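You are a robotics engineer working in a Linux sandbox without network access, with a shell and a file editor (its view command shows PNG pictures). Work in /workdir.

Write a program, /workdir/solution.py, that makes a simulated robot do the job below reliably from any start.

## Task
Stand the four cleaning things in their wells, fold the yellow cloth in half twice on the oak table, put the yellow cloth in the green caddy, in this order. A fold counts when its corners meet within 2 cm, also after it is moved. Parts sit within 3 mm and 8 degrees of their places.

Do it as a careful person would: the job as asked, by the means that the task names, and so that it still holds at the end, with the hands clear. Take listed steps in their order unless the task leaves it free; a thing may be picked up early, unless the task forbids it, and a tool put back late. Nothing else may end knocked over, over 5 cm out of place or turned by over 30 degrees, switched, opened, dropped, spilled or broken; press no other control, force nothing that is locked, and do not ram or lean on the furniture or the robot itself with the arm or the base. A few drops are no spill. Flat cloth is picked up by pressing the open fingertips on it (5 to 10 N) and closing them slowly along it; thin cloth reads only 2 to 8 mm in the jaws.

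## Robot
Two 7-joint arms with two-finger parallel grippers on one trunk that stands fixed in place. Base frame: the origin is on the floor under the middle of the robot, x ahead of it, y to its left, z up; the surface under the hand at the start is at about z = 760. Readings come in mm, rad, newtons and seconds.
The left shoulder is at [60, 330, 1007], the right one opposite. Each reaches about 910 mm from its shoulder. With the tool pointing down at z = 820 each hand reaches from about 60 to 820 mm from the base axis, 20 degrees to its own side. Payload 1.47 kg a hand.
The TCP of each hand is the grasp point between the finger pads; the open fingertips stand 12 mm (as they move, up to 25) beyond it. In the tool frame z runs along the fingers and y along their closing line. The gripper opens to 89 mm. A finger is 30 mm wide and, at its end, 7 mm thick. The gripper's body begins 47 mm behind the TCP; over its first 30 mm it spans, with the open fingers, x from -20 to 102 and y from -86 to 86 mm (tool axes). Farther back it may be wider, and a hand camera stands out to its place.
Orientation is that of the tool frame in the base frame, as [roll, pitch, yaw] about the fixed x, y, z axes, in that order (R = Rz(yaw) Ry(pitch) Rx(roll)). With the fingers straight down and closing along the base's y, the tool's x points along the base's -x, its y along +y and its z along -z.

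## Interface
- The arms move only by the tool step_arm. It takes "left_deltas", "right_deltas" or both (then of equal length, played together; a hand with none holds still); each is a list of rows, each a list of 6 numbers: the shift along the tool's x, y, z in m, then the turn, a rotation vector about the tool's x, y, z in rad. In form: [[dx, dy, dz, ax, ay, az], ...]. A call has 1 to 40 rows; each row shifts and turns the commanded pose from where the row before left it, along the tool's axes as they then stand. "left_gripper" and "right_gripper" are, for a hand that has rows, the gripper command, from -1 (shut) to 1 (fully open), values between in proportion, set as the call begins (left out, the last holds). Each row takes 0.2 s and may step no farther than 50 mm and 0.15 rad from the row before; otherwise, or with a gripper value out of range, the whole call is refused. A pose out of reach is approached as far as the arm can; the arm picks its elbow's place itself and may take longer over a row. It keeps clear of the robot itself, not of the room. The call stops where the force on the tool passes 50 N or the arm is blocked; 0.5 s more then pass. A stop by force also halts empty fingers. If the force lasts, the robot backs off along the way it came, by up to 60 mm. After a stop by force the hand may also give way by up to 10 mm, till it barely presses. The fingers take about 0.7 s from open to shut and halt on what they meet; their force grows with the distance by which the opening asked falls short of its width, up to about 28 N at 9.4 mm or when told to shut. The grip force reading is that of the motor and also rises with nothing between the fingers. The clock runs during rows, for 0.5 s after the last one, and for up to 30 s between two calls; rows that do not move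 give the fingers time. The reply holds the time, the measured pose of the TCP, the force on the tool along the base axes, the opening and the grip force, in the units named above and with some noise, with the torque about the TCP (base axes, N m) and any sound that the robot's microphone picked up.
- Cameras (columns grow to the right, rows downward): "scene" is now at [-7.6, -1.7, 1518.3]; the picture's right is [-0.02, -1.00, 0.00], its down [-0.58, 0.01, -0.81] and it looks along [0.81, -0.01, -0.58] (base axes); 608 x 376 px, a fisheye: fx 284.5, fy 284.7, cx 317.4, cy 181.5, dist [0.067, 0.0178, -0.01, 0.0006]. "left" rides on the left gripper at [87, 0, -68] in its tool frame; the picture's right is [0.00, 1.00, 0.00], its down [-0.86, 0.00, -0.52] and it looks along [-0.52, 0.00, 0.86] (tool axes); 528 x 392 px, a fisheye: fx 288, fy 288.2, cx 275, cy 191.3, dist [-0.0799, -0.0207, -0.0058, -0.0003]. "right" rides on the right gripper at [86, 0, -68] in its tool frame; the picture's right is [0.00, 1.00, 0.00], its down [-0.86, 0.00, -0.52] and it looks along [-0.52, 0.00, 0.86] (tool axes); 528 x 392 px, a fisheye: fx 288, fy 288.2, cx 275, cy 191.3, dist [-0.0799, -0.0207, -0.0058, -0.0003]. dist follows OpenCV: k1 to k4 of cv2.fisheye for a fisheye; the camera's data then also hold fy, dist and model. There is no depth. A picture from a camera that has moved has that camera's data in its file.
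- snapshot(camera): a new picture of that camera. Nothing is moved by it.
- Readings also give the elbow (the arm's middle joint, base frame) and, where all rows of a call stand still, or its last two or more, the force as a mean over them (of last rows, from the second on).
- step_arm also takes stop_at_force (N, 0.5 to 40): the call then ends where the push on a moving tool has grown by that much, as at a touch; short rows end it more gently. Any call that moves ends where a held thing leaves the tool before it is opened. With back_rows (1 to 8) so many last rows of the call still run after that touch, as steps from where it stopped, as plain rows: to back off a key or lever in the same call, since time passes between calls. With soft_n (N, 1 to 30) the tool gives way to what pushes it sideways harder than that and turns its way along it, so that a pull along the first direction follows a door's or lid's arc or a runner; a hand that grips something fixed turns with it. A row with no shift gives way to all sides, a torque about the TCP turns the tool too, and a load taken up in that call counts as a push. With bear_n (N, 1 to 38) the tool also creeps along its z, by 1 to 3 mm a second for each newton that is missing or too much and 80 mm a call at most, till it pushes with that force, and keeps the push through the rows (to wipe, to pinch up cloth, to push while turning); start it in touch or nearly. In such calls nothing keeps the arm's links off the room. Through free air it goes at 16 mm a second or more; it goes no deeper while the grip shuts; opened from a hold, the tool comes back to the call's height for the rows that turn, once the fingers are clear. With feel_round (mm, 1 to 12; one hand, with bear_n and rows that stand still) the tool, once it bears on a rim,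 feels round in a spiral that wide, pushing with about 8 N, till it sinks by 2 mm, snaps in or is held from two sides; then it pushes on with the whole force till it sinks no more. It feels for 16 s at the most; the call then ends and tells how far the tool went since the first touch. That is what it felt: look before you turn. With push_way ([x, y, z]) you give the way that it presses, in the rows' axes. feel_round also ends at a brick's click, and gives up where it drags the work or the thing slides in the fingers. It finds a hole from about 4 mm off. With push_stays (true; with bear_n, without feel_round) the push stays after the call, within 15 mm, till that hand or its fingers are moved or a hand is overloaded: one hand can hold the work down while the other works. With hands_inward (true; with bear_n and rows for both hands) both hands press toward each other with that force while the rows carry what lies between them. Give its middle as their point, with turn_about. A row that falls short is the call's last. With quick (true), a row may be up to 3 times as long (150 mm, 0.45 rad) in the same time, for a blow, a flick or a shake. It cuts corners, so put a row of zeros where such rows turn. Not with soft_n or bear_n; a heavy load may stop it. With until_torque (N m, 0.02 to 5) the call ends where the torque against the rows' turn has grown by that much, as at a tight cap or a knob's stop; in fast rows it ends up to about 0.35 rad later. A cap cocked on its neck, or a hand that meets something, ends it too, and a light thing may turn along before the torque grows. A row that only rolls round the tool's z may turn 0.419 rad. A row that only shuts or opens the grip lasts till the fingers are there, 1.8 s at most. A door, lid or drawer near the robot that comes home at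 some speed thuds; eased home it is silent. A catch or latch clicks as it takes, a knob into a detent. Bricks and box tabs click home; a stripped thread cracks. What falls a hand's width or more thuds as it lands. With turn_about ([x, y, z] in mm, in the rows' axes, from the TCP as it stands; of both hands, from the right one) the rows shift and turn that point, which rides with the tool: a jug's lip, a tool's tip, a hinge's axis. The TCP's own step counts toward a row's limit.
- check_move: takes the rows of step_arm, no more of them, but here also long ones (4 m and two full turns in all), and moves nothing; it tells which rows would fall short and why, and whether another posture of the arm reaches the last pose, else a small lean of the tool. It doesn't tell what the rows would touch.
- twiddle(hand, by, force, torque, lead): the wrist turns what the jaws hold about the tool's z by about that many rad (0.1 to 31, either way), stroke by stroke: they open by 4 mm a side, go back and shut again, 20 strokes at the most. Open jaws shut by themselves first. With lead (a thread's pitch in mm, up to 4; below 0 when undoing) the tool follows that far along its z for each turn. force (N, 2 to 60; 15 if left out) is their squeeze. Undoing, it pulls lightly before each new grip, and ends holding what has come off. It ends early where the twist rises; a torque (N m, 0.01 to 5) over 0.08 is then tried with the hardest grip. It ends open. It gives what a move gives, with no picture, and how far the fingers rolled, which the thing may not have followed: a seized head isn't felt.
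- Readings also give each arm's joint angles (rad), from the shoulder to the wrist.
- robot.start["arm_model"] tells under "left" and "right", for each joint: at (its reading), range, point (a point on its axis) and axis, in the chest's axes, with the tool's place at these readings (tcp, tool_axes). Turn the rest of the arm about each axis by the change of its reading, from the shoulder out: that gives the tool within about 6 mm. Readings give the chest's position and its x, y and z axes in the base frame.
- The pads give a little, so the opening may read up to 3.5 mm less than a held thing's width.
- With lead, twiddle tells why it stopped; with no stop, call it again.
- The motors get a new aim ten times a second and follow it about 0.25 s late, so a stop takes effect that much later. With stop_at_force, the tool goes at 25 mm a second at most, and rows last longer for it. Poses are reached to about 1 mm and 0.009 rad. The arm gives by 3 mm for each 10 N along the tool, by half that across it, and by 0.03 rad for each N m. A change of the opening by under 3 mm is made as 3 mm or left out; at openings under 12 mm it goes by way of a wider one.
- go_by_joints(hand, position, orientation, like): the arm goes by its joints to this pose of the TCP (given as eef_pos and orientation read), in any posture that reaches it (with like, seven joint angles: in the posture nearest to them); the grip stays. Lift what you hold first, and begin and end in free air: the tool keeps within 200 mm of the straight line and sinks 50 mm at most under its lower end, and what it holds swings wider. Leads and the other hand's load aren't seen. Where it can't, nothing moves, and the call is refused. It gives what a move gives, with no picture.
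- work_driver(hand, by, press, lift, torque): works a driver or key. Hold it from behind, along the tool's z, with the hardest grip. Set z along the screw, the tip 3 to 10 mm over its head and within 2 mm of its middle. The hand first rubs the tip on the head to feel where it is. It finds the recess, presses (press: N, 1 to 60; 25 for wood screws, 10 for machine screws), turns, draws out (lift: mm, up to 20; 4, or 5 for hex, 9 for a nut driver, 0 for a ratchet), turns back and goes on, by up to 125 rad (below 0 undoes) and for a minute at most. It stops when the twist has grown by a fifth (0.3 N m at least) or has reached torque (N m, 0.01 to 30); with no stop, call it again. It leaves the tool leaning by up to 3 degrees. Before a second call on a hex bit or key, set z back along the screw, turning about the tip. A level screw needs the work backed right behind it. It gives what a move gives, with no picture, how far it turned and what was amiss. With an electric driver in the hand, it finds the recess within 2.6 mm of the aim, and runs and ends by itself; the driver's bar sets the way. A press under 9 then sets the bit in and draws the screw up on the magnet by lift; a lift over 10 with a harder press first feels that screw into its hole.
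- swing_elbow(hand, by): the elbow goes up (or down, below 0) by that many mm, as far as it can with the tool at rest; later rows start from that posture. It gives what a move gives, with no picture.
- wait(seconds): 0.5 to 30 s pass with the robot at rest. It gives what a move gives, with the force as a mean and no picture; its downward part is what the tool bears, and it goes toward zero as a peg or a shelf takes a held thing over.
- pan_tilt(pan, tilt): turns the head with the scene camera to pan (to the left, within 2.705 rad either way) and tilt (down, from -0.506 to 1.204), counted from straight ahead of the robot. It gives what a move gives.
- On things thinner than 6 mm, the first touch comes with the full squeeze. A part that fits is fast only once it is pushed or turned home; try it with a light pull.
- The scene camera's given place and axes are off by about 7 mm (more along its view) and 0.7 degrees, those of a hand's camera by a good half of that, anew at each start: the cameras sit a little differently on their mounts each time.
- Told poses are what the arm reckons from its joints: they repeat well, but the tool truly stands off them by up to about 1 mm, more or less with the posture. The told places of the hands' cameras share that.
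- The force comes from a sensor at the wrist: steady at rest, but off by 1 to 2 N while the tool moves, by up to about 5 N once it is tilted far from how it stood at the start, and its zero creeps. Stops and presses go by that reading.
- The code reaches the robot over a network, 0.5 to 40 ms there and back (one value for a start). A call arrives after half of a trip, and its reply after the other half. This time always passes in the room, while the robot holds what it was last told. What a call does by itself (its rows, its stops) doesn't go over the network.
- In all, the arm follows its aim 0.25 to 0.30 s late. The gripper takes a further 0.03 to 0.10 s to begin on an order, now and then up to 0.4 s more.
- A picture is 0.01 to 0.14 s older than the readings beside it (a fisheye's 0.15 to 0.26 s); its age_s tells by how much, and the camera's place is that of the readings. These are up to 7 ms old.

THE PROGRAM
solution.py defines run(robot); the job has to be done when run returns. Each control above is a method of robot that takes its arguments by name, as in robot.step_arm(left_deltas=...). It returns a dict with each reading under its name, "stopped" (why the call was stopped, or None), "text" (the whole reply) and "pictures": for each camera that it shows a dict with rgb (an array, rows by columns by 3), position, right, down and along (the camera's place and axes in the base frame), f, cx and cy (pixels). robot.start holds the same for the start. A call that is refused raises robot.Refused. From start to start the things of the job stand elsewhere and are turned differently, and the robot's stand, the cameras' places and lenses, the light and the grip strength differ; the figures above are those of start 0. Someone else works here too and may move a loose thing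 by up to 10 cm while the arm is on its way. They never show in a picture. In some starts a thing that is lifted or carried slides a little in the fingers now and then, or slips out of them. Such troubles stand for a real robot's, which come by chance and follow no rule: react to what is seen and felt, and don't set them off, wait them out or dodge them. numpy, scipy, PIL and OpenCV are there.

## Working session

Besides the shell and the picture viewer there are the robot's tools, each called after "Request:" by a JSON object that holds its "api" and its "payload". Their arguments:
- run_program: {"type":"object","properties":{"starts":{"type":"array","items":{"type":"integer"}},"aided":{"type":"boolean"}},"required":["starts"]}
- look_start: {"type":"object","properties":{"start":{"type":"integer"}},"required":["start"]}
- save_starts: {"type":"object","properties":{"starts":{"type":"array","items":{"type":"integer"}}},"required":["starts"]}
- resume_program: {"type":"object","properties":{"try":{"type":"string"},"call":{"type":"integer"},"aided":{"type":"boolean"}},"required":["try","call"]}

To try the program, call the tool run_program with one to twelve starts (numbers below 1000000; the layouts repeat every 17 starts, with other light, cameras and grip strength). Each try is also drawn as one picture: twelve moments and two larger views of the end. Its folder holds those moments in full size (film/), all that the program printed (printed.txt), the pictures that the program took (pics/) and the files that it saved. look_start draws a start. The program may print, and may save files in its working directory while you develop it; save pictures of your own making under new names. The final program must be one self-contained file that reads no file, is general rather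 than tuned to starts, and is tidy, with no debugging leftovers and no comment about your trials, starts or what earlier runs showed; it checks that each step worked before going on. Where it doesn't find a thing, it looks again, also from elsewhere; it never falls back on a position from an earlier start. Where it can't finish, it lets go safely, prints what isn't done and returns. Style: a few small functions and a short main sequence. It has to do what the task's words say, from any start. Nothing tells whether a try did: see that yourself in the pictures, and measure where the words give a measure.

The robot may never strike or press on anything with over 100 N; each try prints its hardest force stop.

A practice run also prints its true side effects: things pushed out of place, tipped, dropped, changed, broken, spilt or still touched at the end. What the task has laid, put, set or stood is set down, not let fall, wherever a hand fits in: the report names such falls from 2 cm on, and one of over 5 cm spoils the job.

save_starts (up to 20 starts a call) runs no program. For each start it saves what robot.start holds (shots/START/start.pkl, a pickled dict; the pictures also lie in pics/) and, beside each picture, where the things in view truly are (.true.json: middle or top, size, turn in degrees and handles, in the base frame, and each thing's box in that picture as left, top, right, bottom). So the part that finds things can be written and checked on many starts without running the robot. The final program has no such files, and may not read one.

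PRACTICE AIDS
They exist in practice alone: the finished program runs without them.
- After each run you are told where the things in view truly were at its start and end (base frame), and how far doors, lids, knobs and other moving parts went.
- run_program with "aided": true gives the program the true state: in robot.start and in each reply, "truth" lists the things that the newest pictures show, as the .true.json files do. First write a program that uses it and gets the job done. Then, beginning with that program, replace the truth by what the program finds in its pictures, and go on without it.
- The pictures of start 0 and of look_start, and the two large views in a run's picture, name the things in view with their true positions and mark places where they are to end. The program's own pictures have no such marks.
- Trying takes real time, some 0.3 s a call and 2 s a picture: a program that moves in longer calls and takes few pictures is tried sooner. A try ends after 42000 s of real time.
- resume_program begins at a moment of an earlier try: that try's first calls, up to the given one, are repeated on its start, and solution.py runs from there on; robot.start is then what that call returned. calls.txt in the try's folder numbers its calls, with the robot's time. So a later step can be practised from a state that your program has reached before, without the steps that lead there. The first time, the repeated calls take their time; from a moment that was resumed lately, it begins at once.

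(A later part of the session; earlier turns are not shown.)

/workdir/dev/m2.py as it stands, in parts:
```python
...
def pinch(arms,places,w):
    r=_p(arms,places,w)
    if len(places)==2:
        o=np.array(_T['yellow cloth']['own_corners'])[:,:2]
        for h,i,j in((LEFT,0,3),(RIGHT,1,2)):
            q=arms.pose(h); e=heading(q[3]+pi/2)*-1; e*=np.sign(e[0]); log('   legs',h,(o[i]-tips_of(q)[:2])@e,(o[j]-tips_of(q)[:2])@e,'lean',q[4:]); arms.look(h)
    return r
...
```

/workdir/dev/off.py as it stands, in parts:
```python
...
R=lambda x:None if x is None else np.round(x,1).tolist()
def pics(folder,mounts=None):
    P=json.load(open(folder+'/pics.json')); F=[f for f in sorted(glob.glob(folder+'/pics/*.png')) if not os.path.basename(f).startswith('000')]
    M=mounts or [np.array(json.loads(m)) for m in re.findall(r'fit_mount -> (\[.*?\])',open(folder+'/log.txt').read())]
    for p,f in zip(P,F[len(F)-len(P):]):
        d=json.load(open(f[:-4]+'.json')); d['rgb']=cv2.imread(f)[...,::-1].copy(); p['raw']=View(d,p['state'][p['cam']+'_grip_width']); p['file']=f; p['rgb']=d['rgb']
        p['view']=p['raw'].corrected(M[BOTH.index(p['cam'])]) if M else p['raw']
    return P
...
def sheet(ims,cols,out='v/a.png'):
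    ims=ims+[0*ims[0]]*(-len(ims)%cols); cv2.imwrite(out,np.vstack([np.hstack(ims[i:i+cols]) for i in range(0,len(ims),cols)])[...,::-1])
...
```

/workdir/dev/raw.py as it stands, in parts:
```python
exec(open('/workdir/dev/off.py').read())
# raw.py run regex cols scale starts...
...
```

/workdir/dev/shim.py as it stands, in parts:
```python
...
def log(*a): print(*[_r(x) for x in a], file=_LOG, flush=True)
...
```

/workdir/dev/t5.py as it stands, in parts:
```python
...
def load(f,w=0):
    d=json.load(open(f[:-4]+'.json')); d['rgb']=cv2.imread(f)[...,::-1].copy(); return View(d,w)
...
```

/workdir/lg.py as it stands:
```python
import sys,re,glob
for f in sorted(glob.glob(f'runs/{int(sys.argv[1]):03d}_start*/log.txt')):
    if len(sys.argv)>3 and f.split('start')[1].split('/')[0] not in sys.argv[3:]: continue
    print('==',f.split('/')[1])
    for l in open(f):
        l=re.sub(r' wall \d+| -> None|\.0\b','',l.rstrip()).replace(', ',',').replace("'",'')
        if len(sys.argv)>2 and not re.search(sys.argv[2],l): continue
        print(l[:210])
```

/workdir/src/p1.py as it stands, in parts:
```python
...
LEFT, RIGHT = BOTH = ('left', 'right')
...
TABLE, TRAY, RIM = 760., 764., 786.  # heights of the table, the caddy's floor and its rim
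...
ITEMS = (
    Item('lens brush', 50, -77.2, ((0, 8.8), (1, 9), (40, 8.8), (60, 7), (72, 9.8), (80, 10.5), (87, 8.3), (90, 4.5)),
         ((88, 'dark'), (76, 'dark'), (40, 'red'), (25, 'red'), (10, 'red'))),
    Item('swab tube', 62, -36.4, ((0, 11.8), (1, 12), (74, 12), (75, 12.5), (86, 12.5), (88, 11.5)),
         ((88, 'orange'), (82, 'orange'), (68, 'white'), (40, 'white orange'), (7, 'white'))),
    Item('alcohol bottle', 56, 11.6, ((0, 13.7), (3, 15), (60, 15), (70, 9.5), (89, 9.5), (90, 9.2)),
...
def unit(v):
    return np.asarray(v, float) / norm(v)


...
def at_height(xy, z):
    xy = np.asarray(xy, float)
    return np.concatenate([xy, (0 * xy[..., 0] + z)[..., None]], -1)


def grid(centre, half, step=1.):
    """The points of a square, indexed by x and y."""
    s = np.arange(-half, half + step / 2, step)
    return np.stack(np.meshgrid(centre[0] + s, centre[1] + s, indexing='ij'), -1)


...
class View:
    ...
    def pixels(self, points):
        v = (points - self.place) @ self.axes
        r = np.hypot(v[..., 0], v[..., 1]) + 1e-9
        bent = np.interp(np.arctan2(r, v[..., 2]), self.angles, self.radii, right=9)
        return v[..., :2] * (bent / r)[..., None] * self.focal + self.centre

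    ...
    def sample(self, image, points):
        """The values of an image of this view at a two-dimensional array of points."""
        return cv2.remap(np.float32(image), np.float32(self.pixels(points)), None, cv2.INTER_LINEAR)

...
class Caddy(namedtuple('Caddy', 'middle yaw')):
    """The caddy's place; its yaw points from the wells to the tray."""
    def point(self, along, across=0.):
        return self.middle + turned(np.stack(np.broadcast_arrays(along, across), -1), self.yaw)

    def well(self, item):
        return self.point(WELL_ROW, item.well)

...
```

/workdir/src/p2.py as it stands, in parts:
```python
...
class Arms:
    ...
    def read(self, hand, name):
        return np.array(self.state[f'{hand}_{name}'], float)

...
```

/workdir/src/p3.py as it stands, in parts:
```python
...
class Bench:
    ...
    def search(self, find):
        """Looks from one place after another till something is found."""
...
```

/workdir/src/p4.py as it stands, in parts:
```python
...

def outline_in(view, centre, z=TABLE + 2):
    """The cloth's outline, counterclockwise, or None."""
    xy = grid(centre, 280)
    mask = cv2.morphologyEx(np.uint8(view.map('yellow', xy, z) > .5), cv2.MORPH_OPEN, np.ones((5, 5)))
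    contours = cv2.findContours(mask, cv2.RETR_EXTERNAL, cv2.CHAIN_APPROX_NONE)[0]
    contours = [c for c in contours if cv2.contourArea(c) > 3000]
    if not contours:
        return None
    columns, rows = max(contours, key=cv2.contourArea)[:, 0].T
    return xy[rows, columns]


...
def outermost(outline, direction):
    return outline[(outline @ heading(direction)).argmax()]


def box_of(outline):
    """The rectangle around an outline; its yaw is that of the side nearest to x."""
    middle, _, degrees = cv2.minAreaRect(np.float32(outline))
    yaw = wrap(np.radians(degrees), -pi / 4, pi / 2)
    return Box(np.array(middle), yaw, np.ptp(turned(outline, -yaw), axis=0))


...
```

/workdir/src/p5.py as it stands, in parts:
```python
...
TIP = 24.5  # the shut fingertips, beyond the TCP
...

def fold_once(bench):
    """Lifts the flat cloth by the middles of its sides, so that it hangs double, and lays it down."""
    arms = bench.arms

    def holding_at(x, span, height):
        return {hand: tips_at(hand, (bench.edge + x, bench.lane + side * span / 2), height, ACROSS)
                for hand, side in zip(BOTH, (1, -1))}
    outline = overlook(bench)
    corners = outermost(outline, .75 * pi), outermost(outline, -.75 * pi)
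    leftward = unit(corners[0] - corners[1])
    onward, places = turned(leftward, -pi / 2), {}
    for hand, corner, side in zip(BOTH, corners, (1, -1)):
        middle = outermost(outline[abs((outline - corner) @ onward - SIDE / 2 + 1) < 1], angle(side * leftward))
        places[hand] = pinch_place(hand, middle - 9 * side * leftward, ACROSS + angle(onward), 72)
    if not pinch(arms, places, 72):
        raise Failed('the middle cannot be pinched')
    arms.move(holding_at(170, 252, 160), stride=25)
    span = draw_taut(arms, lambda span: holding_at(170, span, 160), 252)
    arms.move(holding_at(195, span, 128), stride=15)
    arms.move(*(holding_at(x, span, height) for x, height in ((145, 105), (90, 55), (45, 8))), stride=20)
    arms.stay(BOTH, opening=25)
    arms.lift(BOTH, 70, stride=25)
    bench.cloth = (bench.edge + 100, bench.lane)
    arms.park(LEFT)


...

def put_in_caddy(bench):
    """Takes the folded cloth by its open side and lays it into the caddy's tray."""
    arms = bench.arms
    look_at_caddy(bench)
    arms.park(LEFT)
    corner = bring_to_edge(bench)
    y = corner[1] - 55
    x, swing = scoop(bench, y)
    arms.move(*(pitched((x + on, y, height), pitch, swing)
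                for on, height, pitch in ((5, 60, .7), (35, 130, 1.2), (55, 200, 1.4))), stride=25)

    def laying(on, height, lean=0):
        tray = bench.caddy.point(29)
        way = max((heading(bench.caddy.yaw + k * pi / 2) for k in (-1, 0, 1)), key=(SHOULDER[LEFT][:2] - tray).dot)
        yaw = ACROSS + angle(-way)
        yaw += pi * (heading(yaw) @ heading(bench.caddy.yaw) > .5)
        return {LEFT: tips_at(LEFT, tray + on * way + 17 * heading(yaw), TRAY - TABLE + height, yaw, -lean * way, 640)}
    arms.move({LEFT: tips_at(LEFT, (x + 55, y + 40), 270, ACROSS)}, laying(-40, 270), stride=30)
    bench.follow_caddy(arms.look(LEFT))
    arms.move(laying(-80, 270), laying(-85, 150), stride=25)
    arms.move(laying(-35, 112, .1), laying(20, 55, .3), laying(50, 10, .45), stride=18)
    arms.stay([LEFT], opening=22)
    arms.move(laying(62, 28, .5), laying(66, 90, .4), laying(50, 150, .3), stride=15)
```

View /workdir/v/a.png

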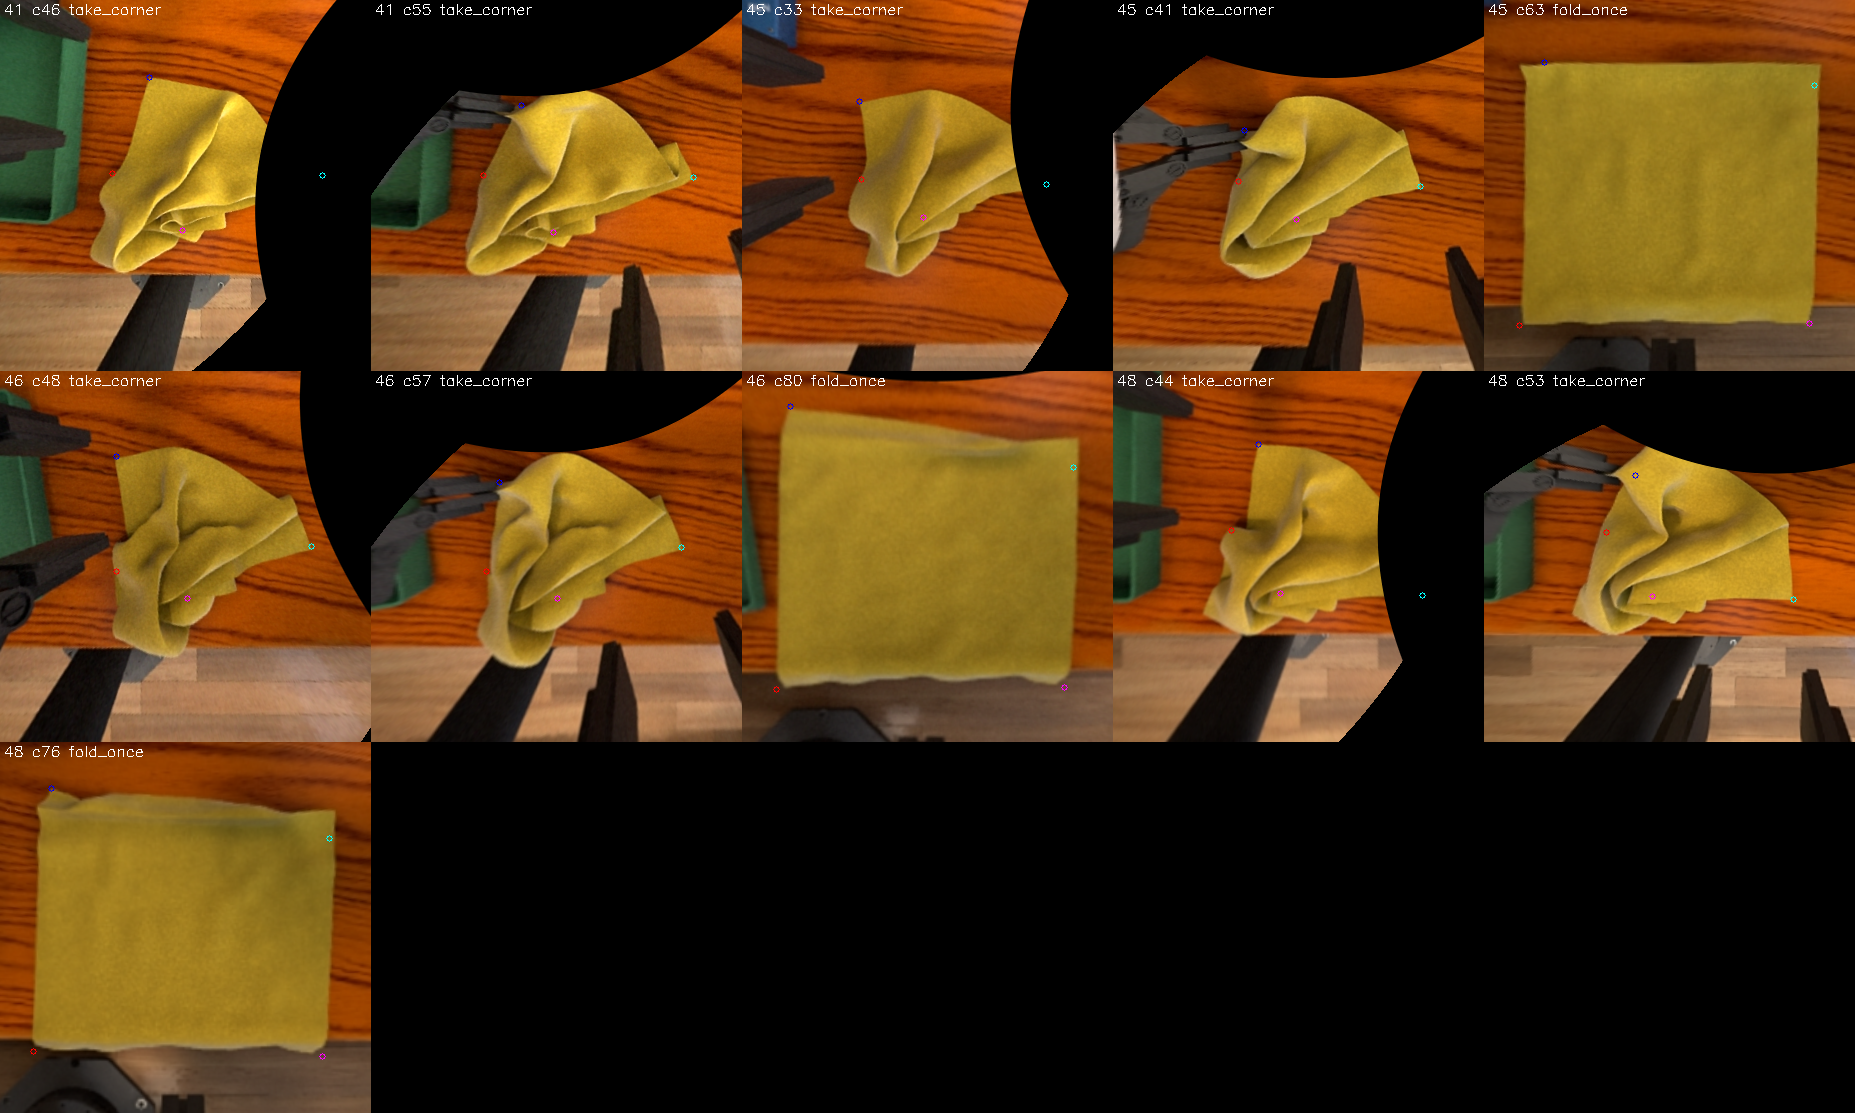

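```bash
cd /workdir && python - <<'E'
exec(open('/workdir/dev/off.py').read())
ims=[]
for s in (45,43,46,37):
    for p in pics(f'runs/032_start{s}')[8:]:
        if 'fold_once' in p['where'] and p['where'][-1]=='pinch':
            im=np.uint8(np.clip(p['rgb']*(150/max(30,np.percentile(p['rgb'][...,0],70))),0,255)).copy()
            for i,o in enumerate(p['truth']['yellow cloth']['own_corners']): cv2.circle(im,tuple(p['view'].pixels(np.array(o)).astype(int).clip(-50,900)),3,[(255,0,0),(255,0,255),(0,255,255),(0,0,255)][i],1)
            cv2.putText(im,f"{s} {p['cam']}",(3,14),0,.5,(255,255,255)); ims.append(im)
sheet(ims[:6],3)
E
python lg.py 32 'legs' | cut -c1-60 | paste - - - ; python lg.py 30 'legs' | paste - - -; sed -n 64,72p runs/032_start45/calls.txt | cut -c1-200
```

```text
== 032_start35	   legs left -117.8 118.2 lean [-0.01,-0]	   legs right -115.8 79.2 lean [-0.01,0]
== 032_start37	   legs left -116.1 116.8 lean [-0,-0]	   legs right -119.2 78.8 lean [-0.01,-0]
== 032_start39	   legs left -115.4 110.6 lean [-0.01,0]	   legs right -115.1 94.4 lean [0,-0]
== 032_start40	   legs left -118 116.9 lean [-0,-0]	   legs right -115.2 76.7 lean [-0.01,-0]
== 032_start41	== 032_start42	   legs left -115.4 117.5 lean [-0.01,0]
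   legs right -115.4 111.4 lean [-0.01,-0]	== 032_start43	   legs left -118.4 31.1 lean [-0.01,0]
   legs right -116.9 86.7 lean [-0.01,-0]	== 032_start45	   legs left -100.6 99.3 lean [-0.01,-0]
   legs right -114.8 85.1 lean [-0.01,0]	== 032_start46	   legs left -129.9 100.7 lean [-0.01,-0.05]
   legs right -140.5 51.2 lean [-0.01,-0]	== 032_start48	   legs left -143.5 88.6 lean [-0.01,0]
   legs right -144 58 lean [-0.01,-0]		
== 030_start34	== 030_start36	== 030_start38
== 030_start45	== 030_start46	
64 107.9 s step_arm
65 110.0 s step_arm
66 111.2 s step_arm
67 112.3 s step_arm
68 113.4 s step_arm
69 119.2 s step_arm
70 119.9 s step_arm
71 120.9 s wait
72 121.0 s snapshot
```

View /workdir/v/a.png

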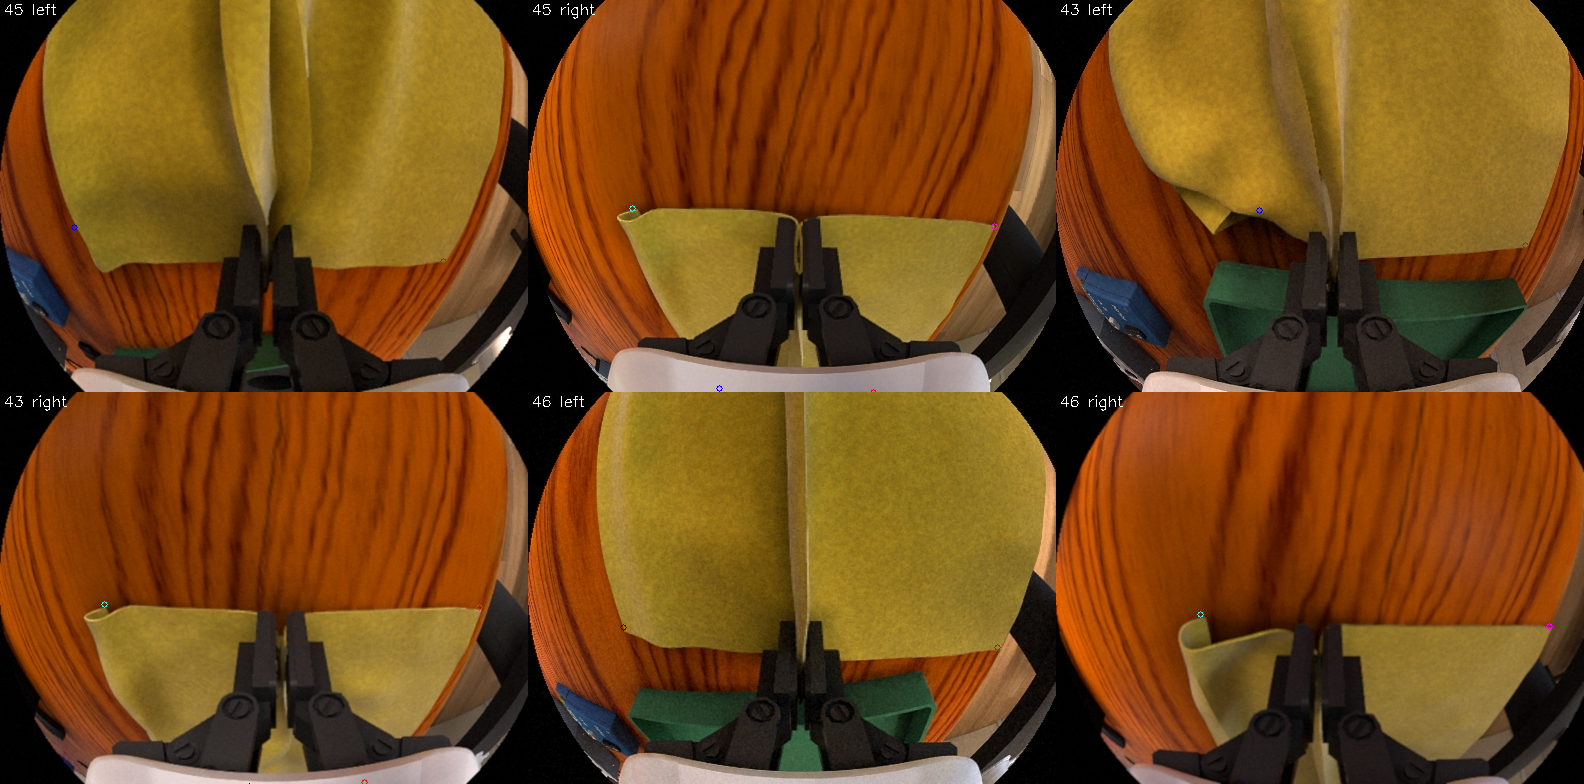

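```bash
cd /workdir && ls shots | head -30 | tr '\n' ' '; ls shots/3; python - <<'E'
exec(open('/workdir/dev/off.py').read())
for s in range(17):
    T={}
    for f in glob.glob(f'shots/{s}/**/*.true.json',recursive=True)+glob.glob(f'shots/{s}/*.true.json'):
        d=json.load(open(f)); d=d if isinstance(d,list) else d.get('things',d)
        for x in d: T[x['name']+('T' if 'top' in x else '')]=x
    if s==0: print({k:(R(np.array(v.get('centre',v.get('top')))),v.get('size')) for k,v in T.items()})
    c=T['green caddy']; cad=Caddy(np.array(c['centre'][:2]),np.radians(c['yaw']))
    rim = cad.point(*np.meshgrid([-126, 126], [-96, 96]))[..., 1].min()
    left = min(-60, rim - 22, *(cad.well(item)[1] - 100 for item in ITEMS))
    g=lambda n:[R(np.array(v['centre'][:2])) for k,v in T.items() if n in k and 'centre' in v][:1]
    print(s,R(cad.middle),round(c['yaw']),'lane',round(left-146),'tester',g('tester'),'dish',g('dish'),'cloth',g('cloth'))
E
```

```text
0 1 10 11 12 13 14 15 16 2 3 4 5 6 7 8 9 pics
start.pkl
{'green caddy': ([556.0, 246.0, 773.0], [252.0, 192.0, 26.0]), 'screen spray': ([718.0, 230.0, 818.0], [36.0, 36.0, 116.0]), 'alcohol bottle': ([601.0, 478.0, 805.0], [30.0, 30.0, 90.0]), 'swab tube': ([761.0, 455.0, 804.0], [25.0, 25.0, 88.0]), 'lens brush': ([615.0, 419.0, 805.0], [21.0, 21.0, 90.0]), 'yellow cloth': ([586.0, -190.0, 775.0], None), 'green caddyT': ([557.0, 217.0, 764.0], [186.0, 184.0]), 'fan tester switch': ([755.0, 58.0, 788.0], None), 'fan tester': ([791.0, 50.0, 776.0], [60.0, 116.0, 32.0]), 'mains connector': ([765.0, 173.0, 767.0], [25.0, 15.0, 47.0]), 'fan tester battery': ([832.0, 50.0, 771.0], [49.0, 26.0, 17.0])}
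0 [556.0, 246.0] -87 lane -206 tester [[755.0, 58.0]] dish [] cloth [[586.0, -190.0]]
1 [561.0, 137.0] 74 lane -221 tester [[755.0, 58.0]] dish [] cloth [[640.0, -189.0]]
2 [591.0, 18.0] -105 lane -297 tester [] dish [] cloth [[547.0, -363.0]]
3 [554.0, 147.0] -94 lane -206 tester [[705.0, 8.0]] dish [] cloth [[502.0, -245.0]]
4 [454.0, 161.0] -90 lane -206 tester [[655.0, 8.0]] dish [] cloth [[473.0, -270.0]]
5 [532.0, 247.0] -172 lane -206 tester [[705.0, 58.0]] dish [] cloth [[547.0, -99.0]]
6 [534.0, 80.0] -98 lane -226 tester [[705.0, -42.0]] dish [] cloth [[468.0, -270.0]]
7 [597.0, 51.0] -94 lane -249 tester [] dish [] cloth [[598.0, -306.0]]
8 [640.0, 100.0] -86 lane -206 tester [] dish [] cloth [[684.0, -161.0]]
9 [589.0, 88.0] -104 lane -225 tester [[755.0, 8.0]] dish [] cloth [[632.0, -227.0]]
10 [552.0, 147.0] -91 lane -206 tester [[755.0, 8.0]] dish [] cloth [[577.0, -186.0]]
11 [575.0, 162.0] 114 lane -206 tester [] dish [] cloth [[594.0, -161.0]]
12 [568.0, -21.0] -81 lane -328 tester [[755.0, -42.0]] dish [] cloth [[608.0, -329.0]]
13 [546.0, 8.0] -89 lane -288 tester [[705.0, -92.0]] dish [] cloth [[590.0, -317.0]]
14 [554.0, 6.0] 180 lane -306 tester [[705.0, -142.0]] dish [] cloth [[550.0, -303.0]]
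15 [571.0, 46.0] -87 lane -253 tester [[755.0, -42.0]] dish [] cloth [[579.0, -235.0]]
16 [585.0, 153.0] -90 lane -206 tester [[755.0, 8.0]] dish [] cloth [[564.0, -162.0]]
```

```bash
cd /workdir && cat > dev/t20.py <<'E'
exec(open('/workdir/dev/off.py').read())
for d in sorted(glob.glob('runs/03[02]_start*')):
    s=int(d.split('start')[1])
    if s in (45,46,48,34,41): continue
    edge=float(re.search(r'edge ([\d.]+)',open(d+'/log.txt').read()).group(1)); et=round((edge-35)/50)*50+35; last=None
    for p in pics(d)[8:]:
        if 'bring_to_edge' not in p['where']: continue
        c=p['truth']['yellow cloth']; o=np.array(c['own_corners']); out=outline_in(p['view'],c['centre'][:2]); b=box_of(out); k=p['where'][-3]
        if k!=last: L=b.size[1]; last=k; cm=outermost(out,.25*pi if k[0]=='p' else .25*pi); continue
        cn=outermost(out,.75*pi); near=o[:,0]<et+30
        band=out[abs(out[:,1]-cn[1]+35)<20,0]
        print(s,k[:4],'L',R(L),'now',R(b.size[0]),'yaw',round(b.yaw,2),'box over',R(edge-b.middle[0]+b.size[0]/2),'local',R(edge-band.min()),'localL',R(np.ptp(band)),'true',[(int(et-x),int(761-z)) for x,y,z in o[near]])
E
python dev/t20.py; python - <<'E'
exec(open('/workdir/dev/off.py').read())
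P=pics('runs/032_start46'); Q=pics('runs/032_start48'); ims=[]
for P in (P,Q):
    p=[p for p in P if 'fold_once' in p['where']][0]; v=p['view']; xy=grid((600,-380),260)
    ims.append(np.uint8(np.clip(v.sample(v.rgb,at_height(xy,770))*1.3,0,255))[::-1,::-1])
sheet(ims,2)
E
```

```text
36 fold L 306.1 now 300.2 yaw -0.01 box over 24.1 local 23.5 localL 300.0 true [(24, 7), (22, -1)]
36 put_ L 138.4 now 141.5 yaw -0.11 box over 22.6 local 17.5 localL 143.0 true [(7, -8), (4, 0), (9, -1), (7, -4)]
36 put_ L 138.4 now 141.1 yaw -0.04 box over 26.8 local 25.5 localL 142.0 true [(18, -7), (14, 3), (20, 4), (18, -1)]
38 fold L 306.0 now 304.0 yaw 0.0 box over 23.5 local 21.5 localL 302.0 true [(23, 4), (19, -1)]
38 put_ L 142.2 now 144.1 yaw -0.02 box over 21.5 local 20.5 localL 144.0 true [(12, -7), (11, 0), (14, -1), (11, -6)]
38 put_ L 142.2 now 142.5 yaw -0.02 box over 22.7 local 20.5 localL 141.0 true [(15, -8), (13, 2), (17, 2), (14, -6)]
38 put_ L 142.2 now 142.7 yaw 0.01 box over 24.7 local 22.5 localL 140.0 true [(19, -7), (16, 5), (19, 6), (17, -5)]
35 fold L 301.8 now 301.7 yaw -0.02 box over 27.6 local 25.5 localL 300.0 true [(29, 6), (24, 0)]
35 put_ L 140.7 now 144.6 yaw -0.06 box over 32.3 local 29.5 localL 143.0 true [(23, -6), (15, 23), (17, 23), (28, 3)]
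35 put_ L 140.7 now 145.2 yaw -0.06 box over 32.4 local 29.5 localL 144.0 true [(24, -4), (13, 26), (14, 25), (28, 6)]
37 fold L 307.9 now 306.2 yaw 0.01 box over 24.9 local 23.5 localL 304.0 true [(26, 5), (17, -1)]
37 put_ L 140.6 now 143.0 yaw -0.01 box over 28.9 local 26.5 localL 141.0 true [(21, -4), (23, 9), (14, 3), (22, 0)]
39 fold L 304.0 now 303.2 yaw -0.02 box over 27.6 local 24.5 localL 299.0 true [(28, 2), (14, -14)]
39 put_ L 138.1 now 140.0 yaw 0.0 box over 27.5 local 27.5 localL 138.0 true [(21, -6), (17, 8), (20, 8), (19, 5)]
40 fold L 304.0 now 303.6 yaw -0.0 box over 29.3 local 28.5 localL 303.0 true [(28, 7), (26, 1)]
40 put_ L 143.0 now 145.8 yaw -0.04 box over 29.1 local 26.5 localL 145.0 true [(16, -8), (16, 6), (20, 8), (17, -2)]
40 put_ L 143.0 now 144.0 yaw -0.01 box over 26.0 local 24.5 localL 143.0 true [(17, -8), (16, 7), (20, 9), (18, -1)]
42 fold L 304.0 now 304.3 yaw -0.01 box over 29.4 local 26.5 localL 302.0 true [(27, 2), (24, -1)]
42 put_ L 142.0 now 150.0 yaw 0.0 box over 27.5 local 27.5 localL 150.0 true [(13, -8), (15, 3), (20, 5), (16, -2)]
43 fold L 304.0 now 305.3 yaw -0.01 box over 27.0 local 26.5 localL 305.0 true [(26, 2), (23, -1)]
43 put_ L 143.0 now 147.6 yaw -0.03 box over 26.2 local 25.5 localL 148.0 true [(14, -4), (14, 3), (18, 3), (14, -3)]
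```

View /workdir/v/a.png

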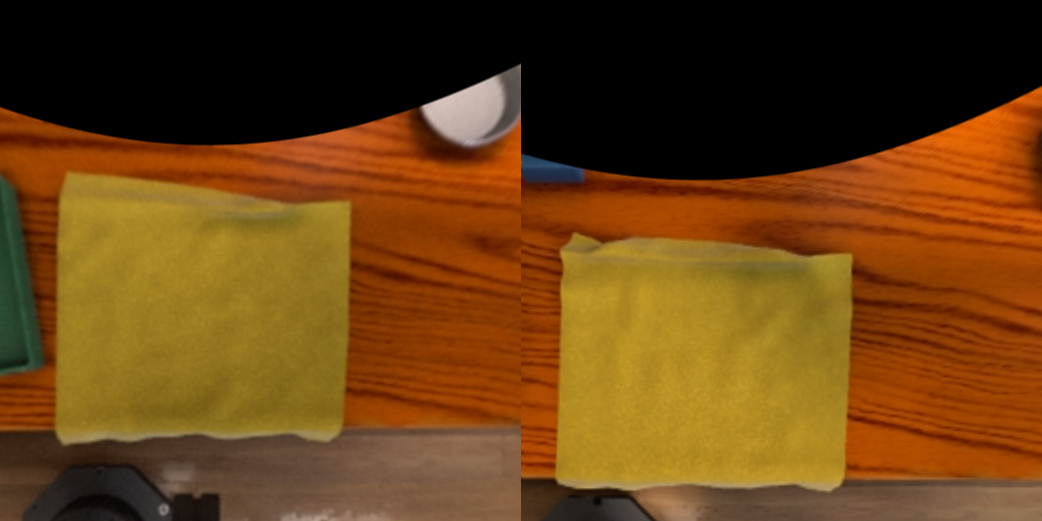

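```bash
cd /workdir && python - <<'E'
exec(open('/workdir/dev/off.py').read())
ims=[]
for s in (35,37,39,40,42,43):
    P=[p for p in pics(f'runs/032_start{s}') if 'put_in_caddy' in p['where'] and 'bring_to_edge' in p['where']]
    for p in (P[0],P[-1]):
        c=p['truth']['yellow cloth']; v=p['view']; m=np.array(c['centre'][:2]); xy=grid(m,100,.65)
        im=v.sample(v.rgb,at_height(xy,762)); im=np.uint8(np.clip(im*150/max(30,np.percentile(im[...,0],60)),0,255))[::-1,::-1].copy()
        for i,o in enumerate(c['own_corners']): cv2.circle(im,tuple(((100-(np.array(o[:2])-m))/.65)[::-1].astype(int)),3,[(255,0,0),(255,0,255),(0,255,255),(0,0,255)][i],1)
        cv2.putText(im,f"{s} c{p['call']}",(3,14),0,.5,(255,255,255)); ims.append(im)
sheet(ims[::2]+ims[1::2],6)
E
```

```text
(no output)
```

View /workdir/v/a.png

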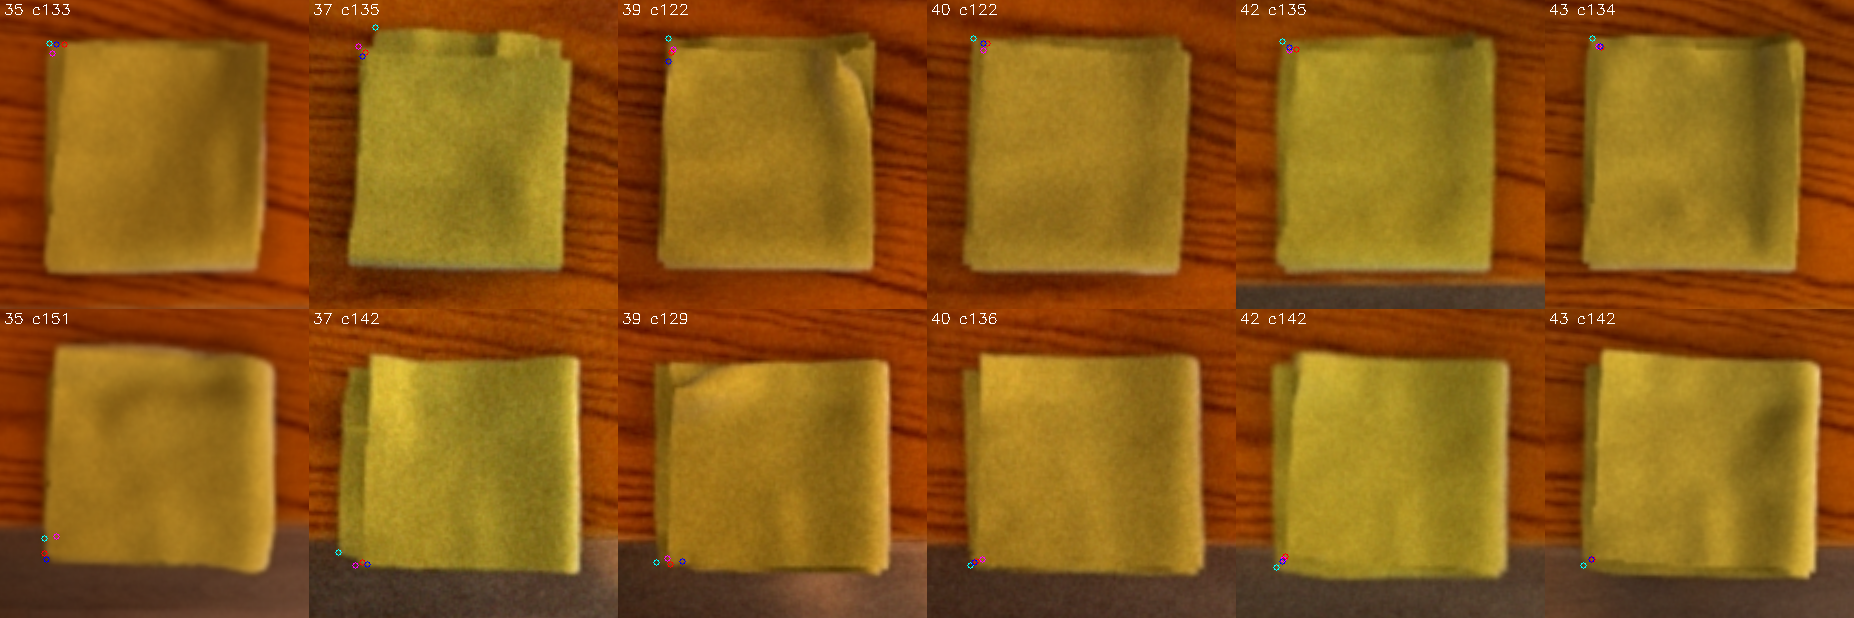

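```bash
cd /workdir && cp -r src /tmp/src_032 && python - <<'E'
import re
s=open('src/p4.py').read()
s=s.replace('''def outline_in(view, centre, z=TABLE + 2):
    """The cloth's outline, counterclockwise, or None."""
    xy = grid(centre, 280)''','''def outline_in(view, centre, half=280, z=TABLE + 2):
    """The outline of the cloth within a square, counterclockwise, or None."""
    xy = grid(centre, half)''').replace('cv2.contourArea(c) > 3000','cv2.contourArea(c) > 10 * half')
open('src/p4.py','w').write(s)
E
cat > dev/t21.py <<'E'
exec(open('/workdir/dev/off.py').read())
for d in sorted(glob.glob('runs/032_start*')):
    for p in pics(d)[8:]:
        if 'fold_once' in p['where'] and p['where'][-1]=='pinch':
            h=p['cam']; side=1 if h==LEFT else -1; st=p['state']; ax=Rotation.from_euler('xyz',st[h+'_orientation']).as_matrix(); tips=(np.array(st[h+'_eef_pos'])+TIP*ax[:,2])[:2]
            on=unit(ax[:2,1]); on*=np.sign(on[0])
            o=outline_in(p['view'],tips-110*on,70); c=outermost(o,side*.75*pi); t=np.array(p['truth']['yellow cloth']['own_corners'][0 if side>0 else 1][:2])
            print(d[-2:],h[0],R((tips-c)@on),R((tips-t)@on),int(cv2.contourArea(np.float32(o))),end=' | ')
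    print()
E
python dev/t21.py
```

```text
35 l 119.9 117.8 6903 | 35 r 116.0 115.8 6026 | 
37 l 113.8 116.3 6365 | 37 r 118.1 119.3 5254 | 
39 l 115.5 115.4 6368 | 39 r 116.0 115.2 5637 | 
40 l 117.8 118.2 6707 | 40 r 117.0 115.4 5609 | 

42 l 113.8 115.6 6508 | 42 r 116.0 115.5 5535 | 
43 l 118.0 118.4 6270 | 43 r 116.8 116.9 5942 | 
45 l 100.0 100.8 5840 | 45 r 115.0 114.7 5368 | 
46 l 133.4 130.2 8825 | 46 r 142.9 140.5 7001 | 
48 l 152.1 143.5 8812 | 48 r 143.0 144.1 7644 | 
```

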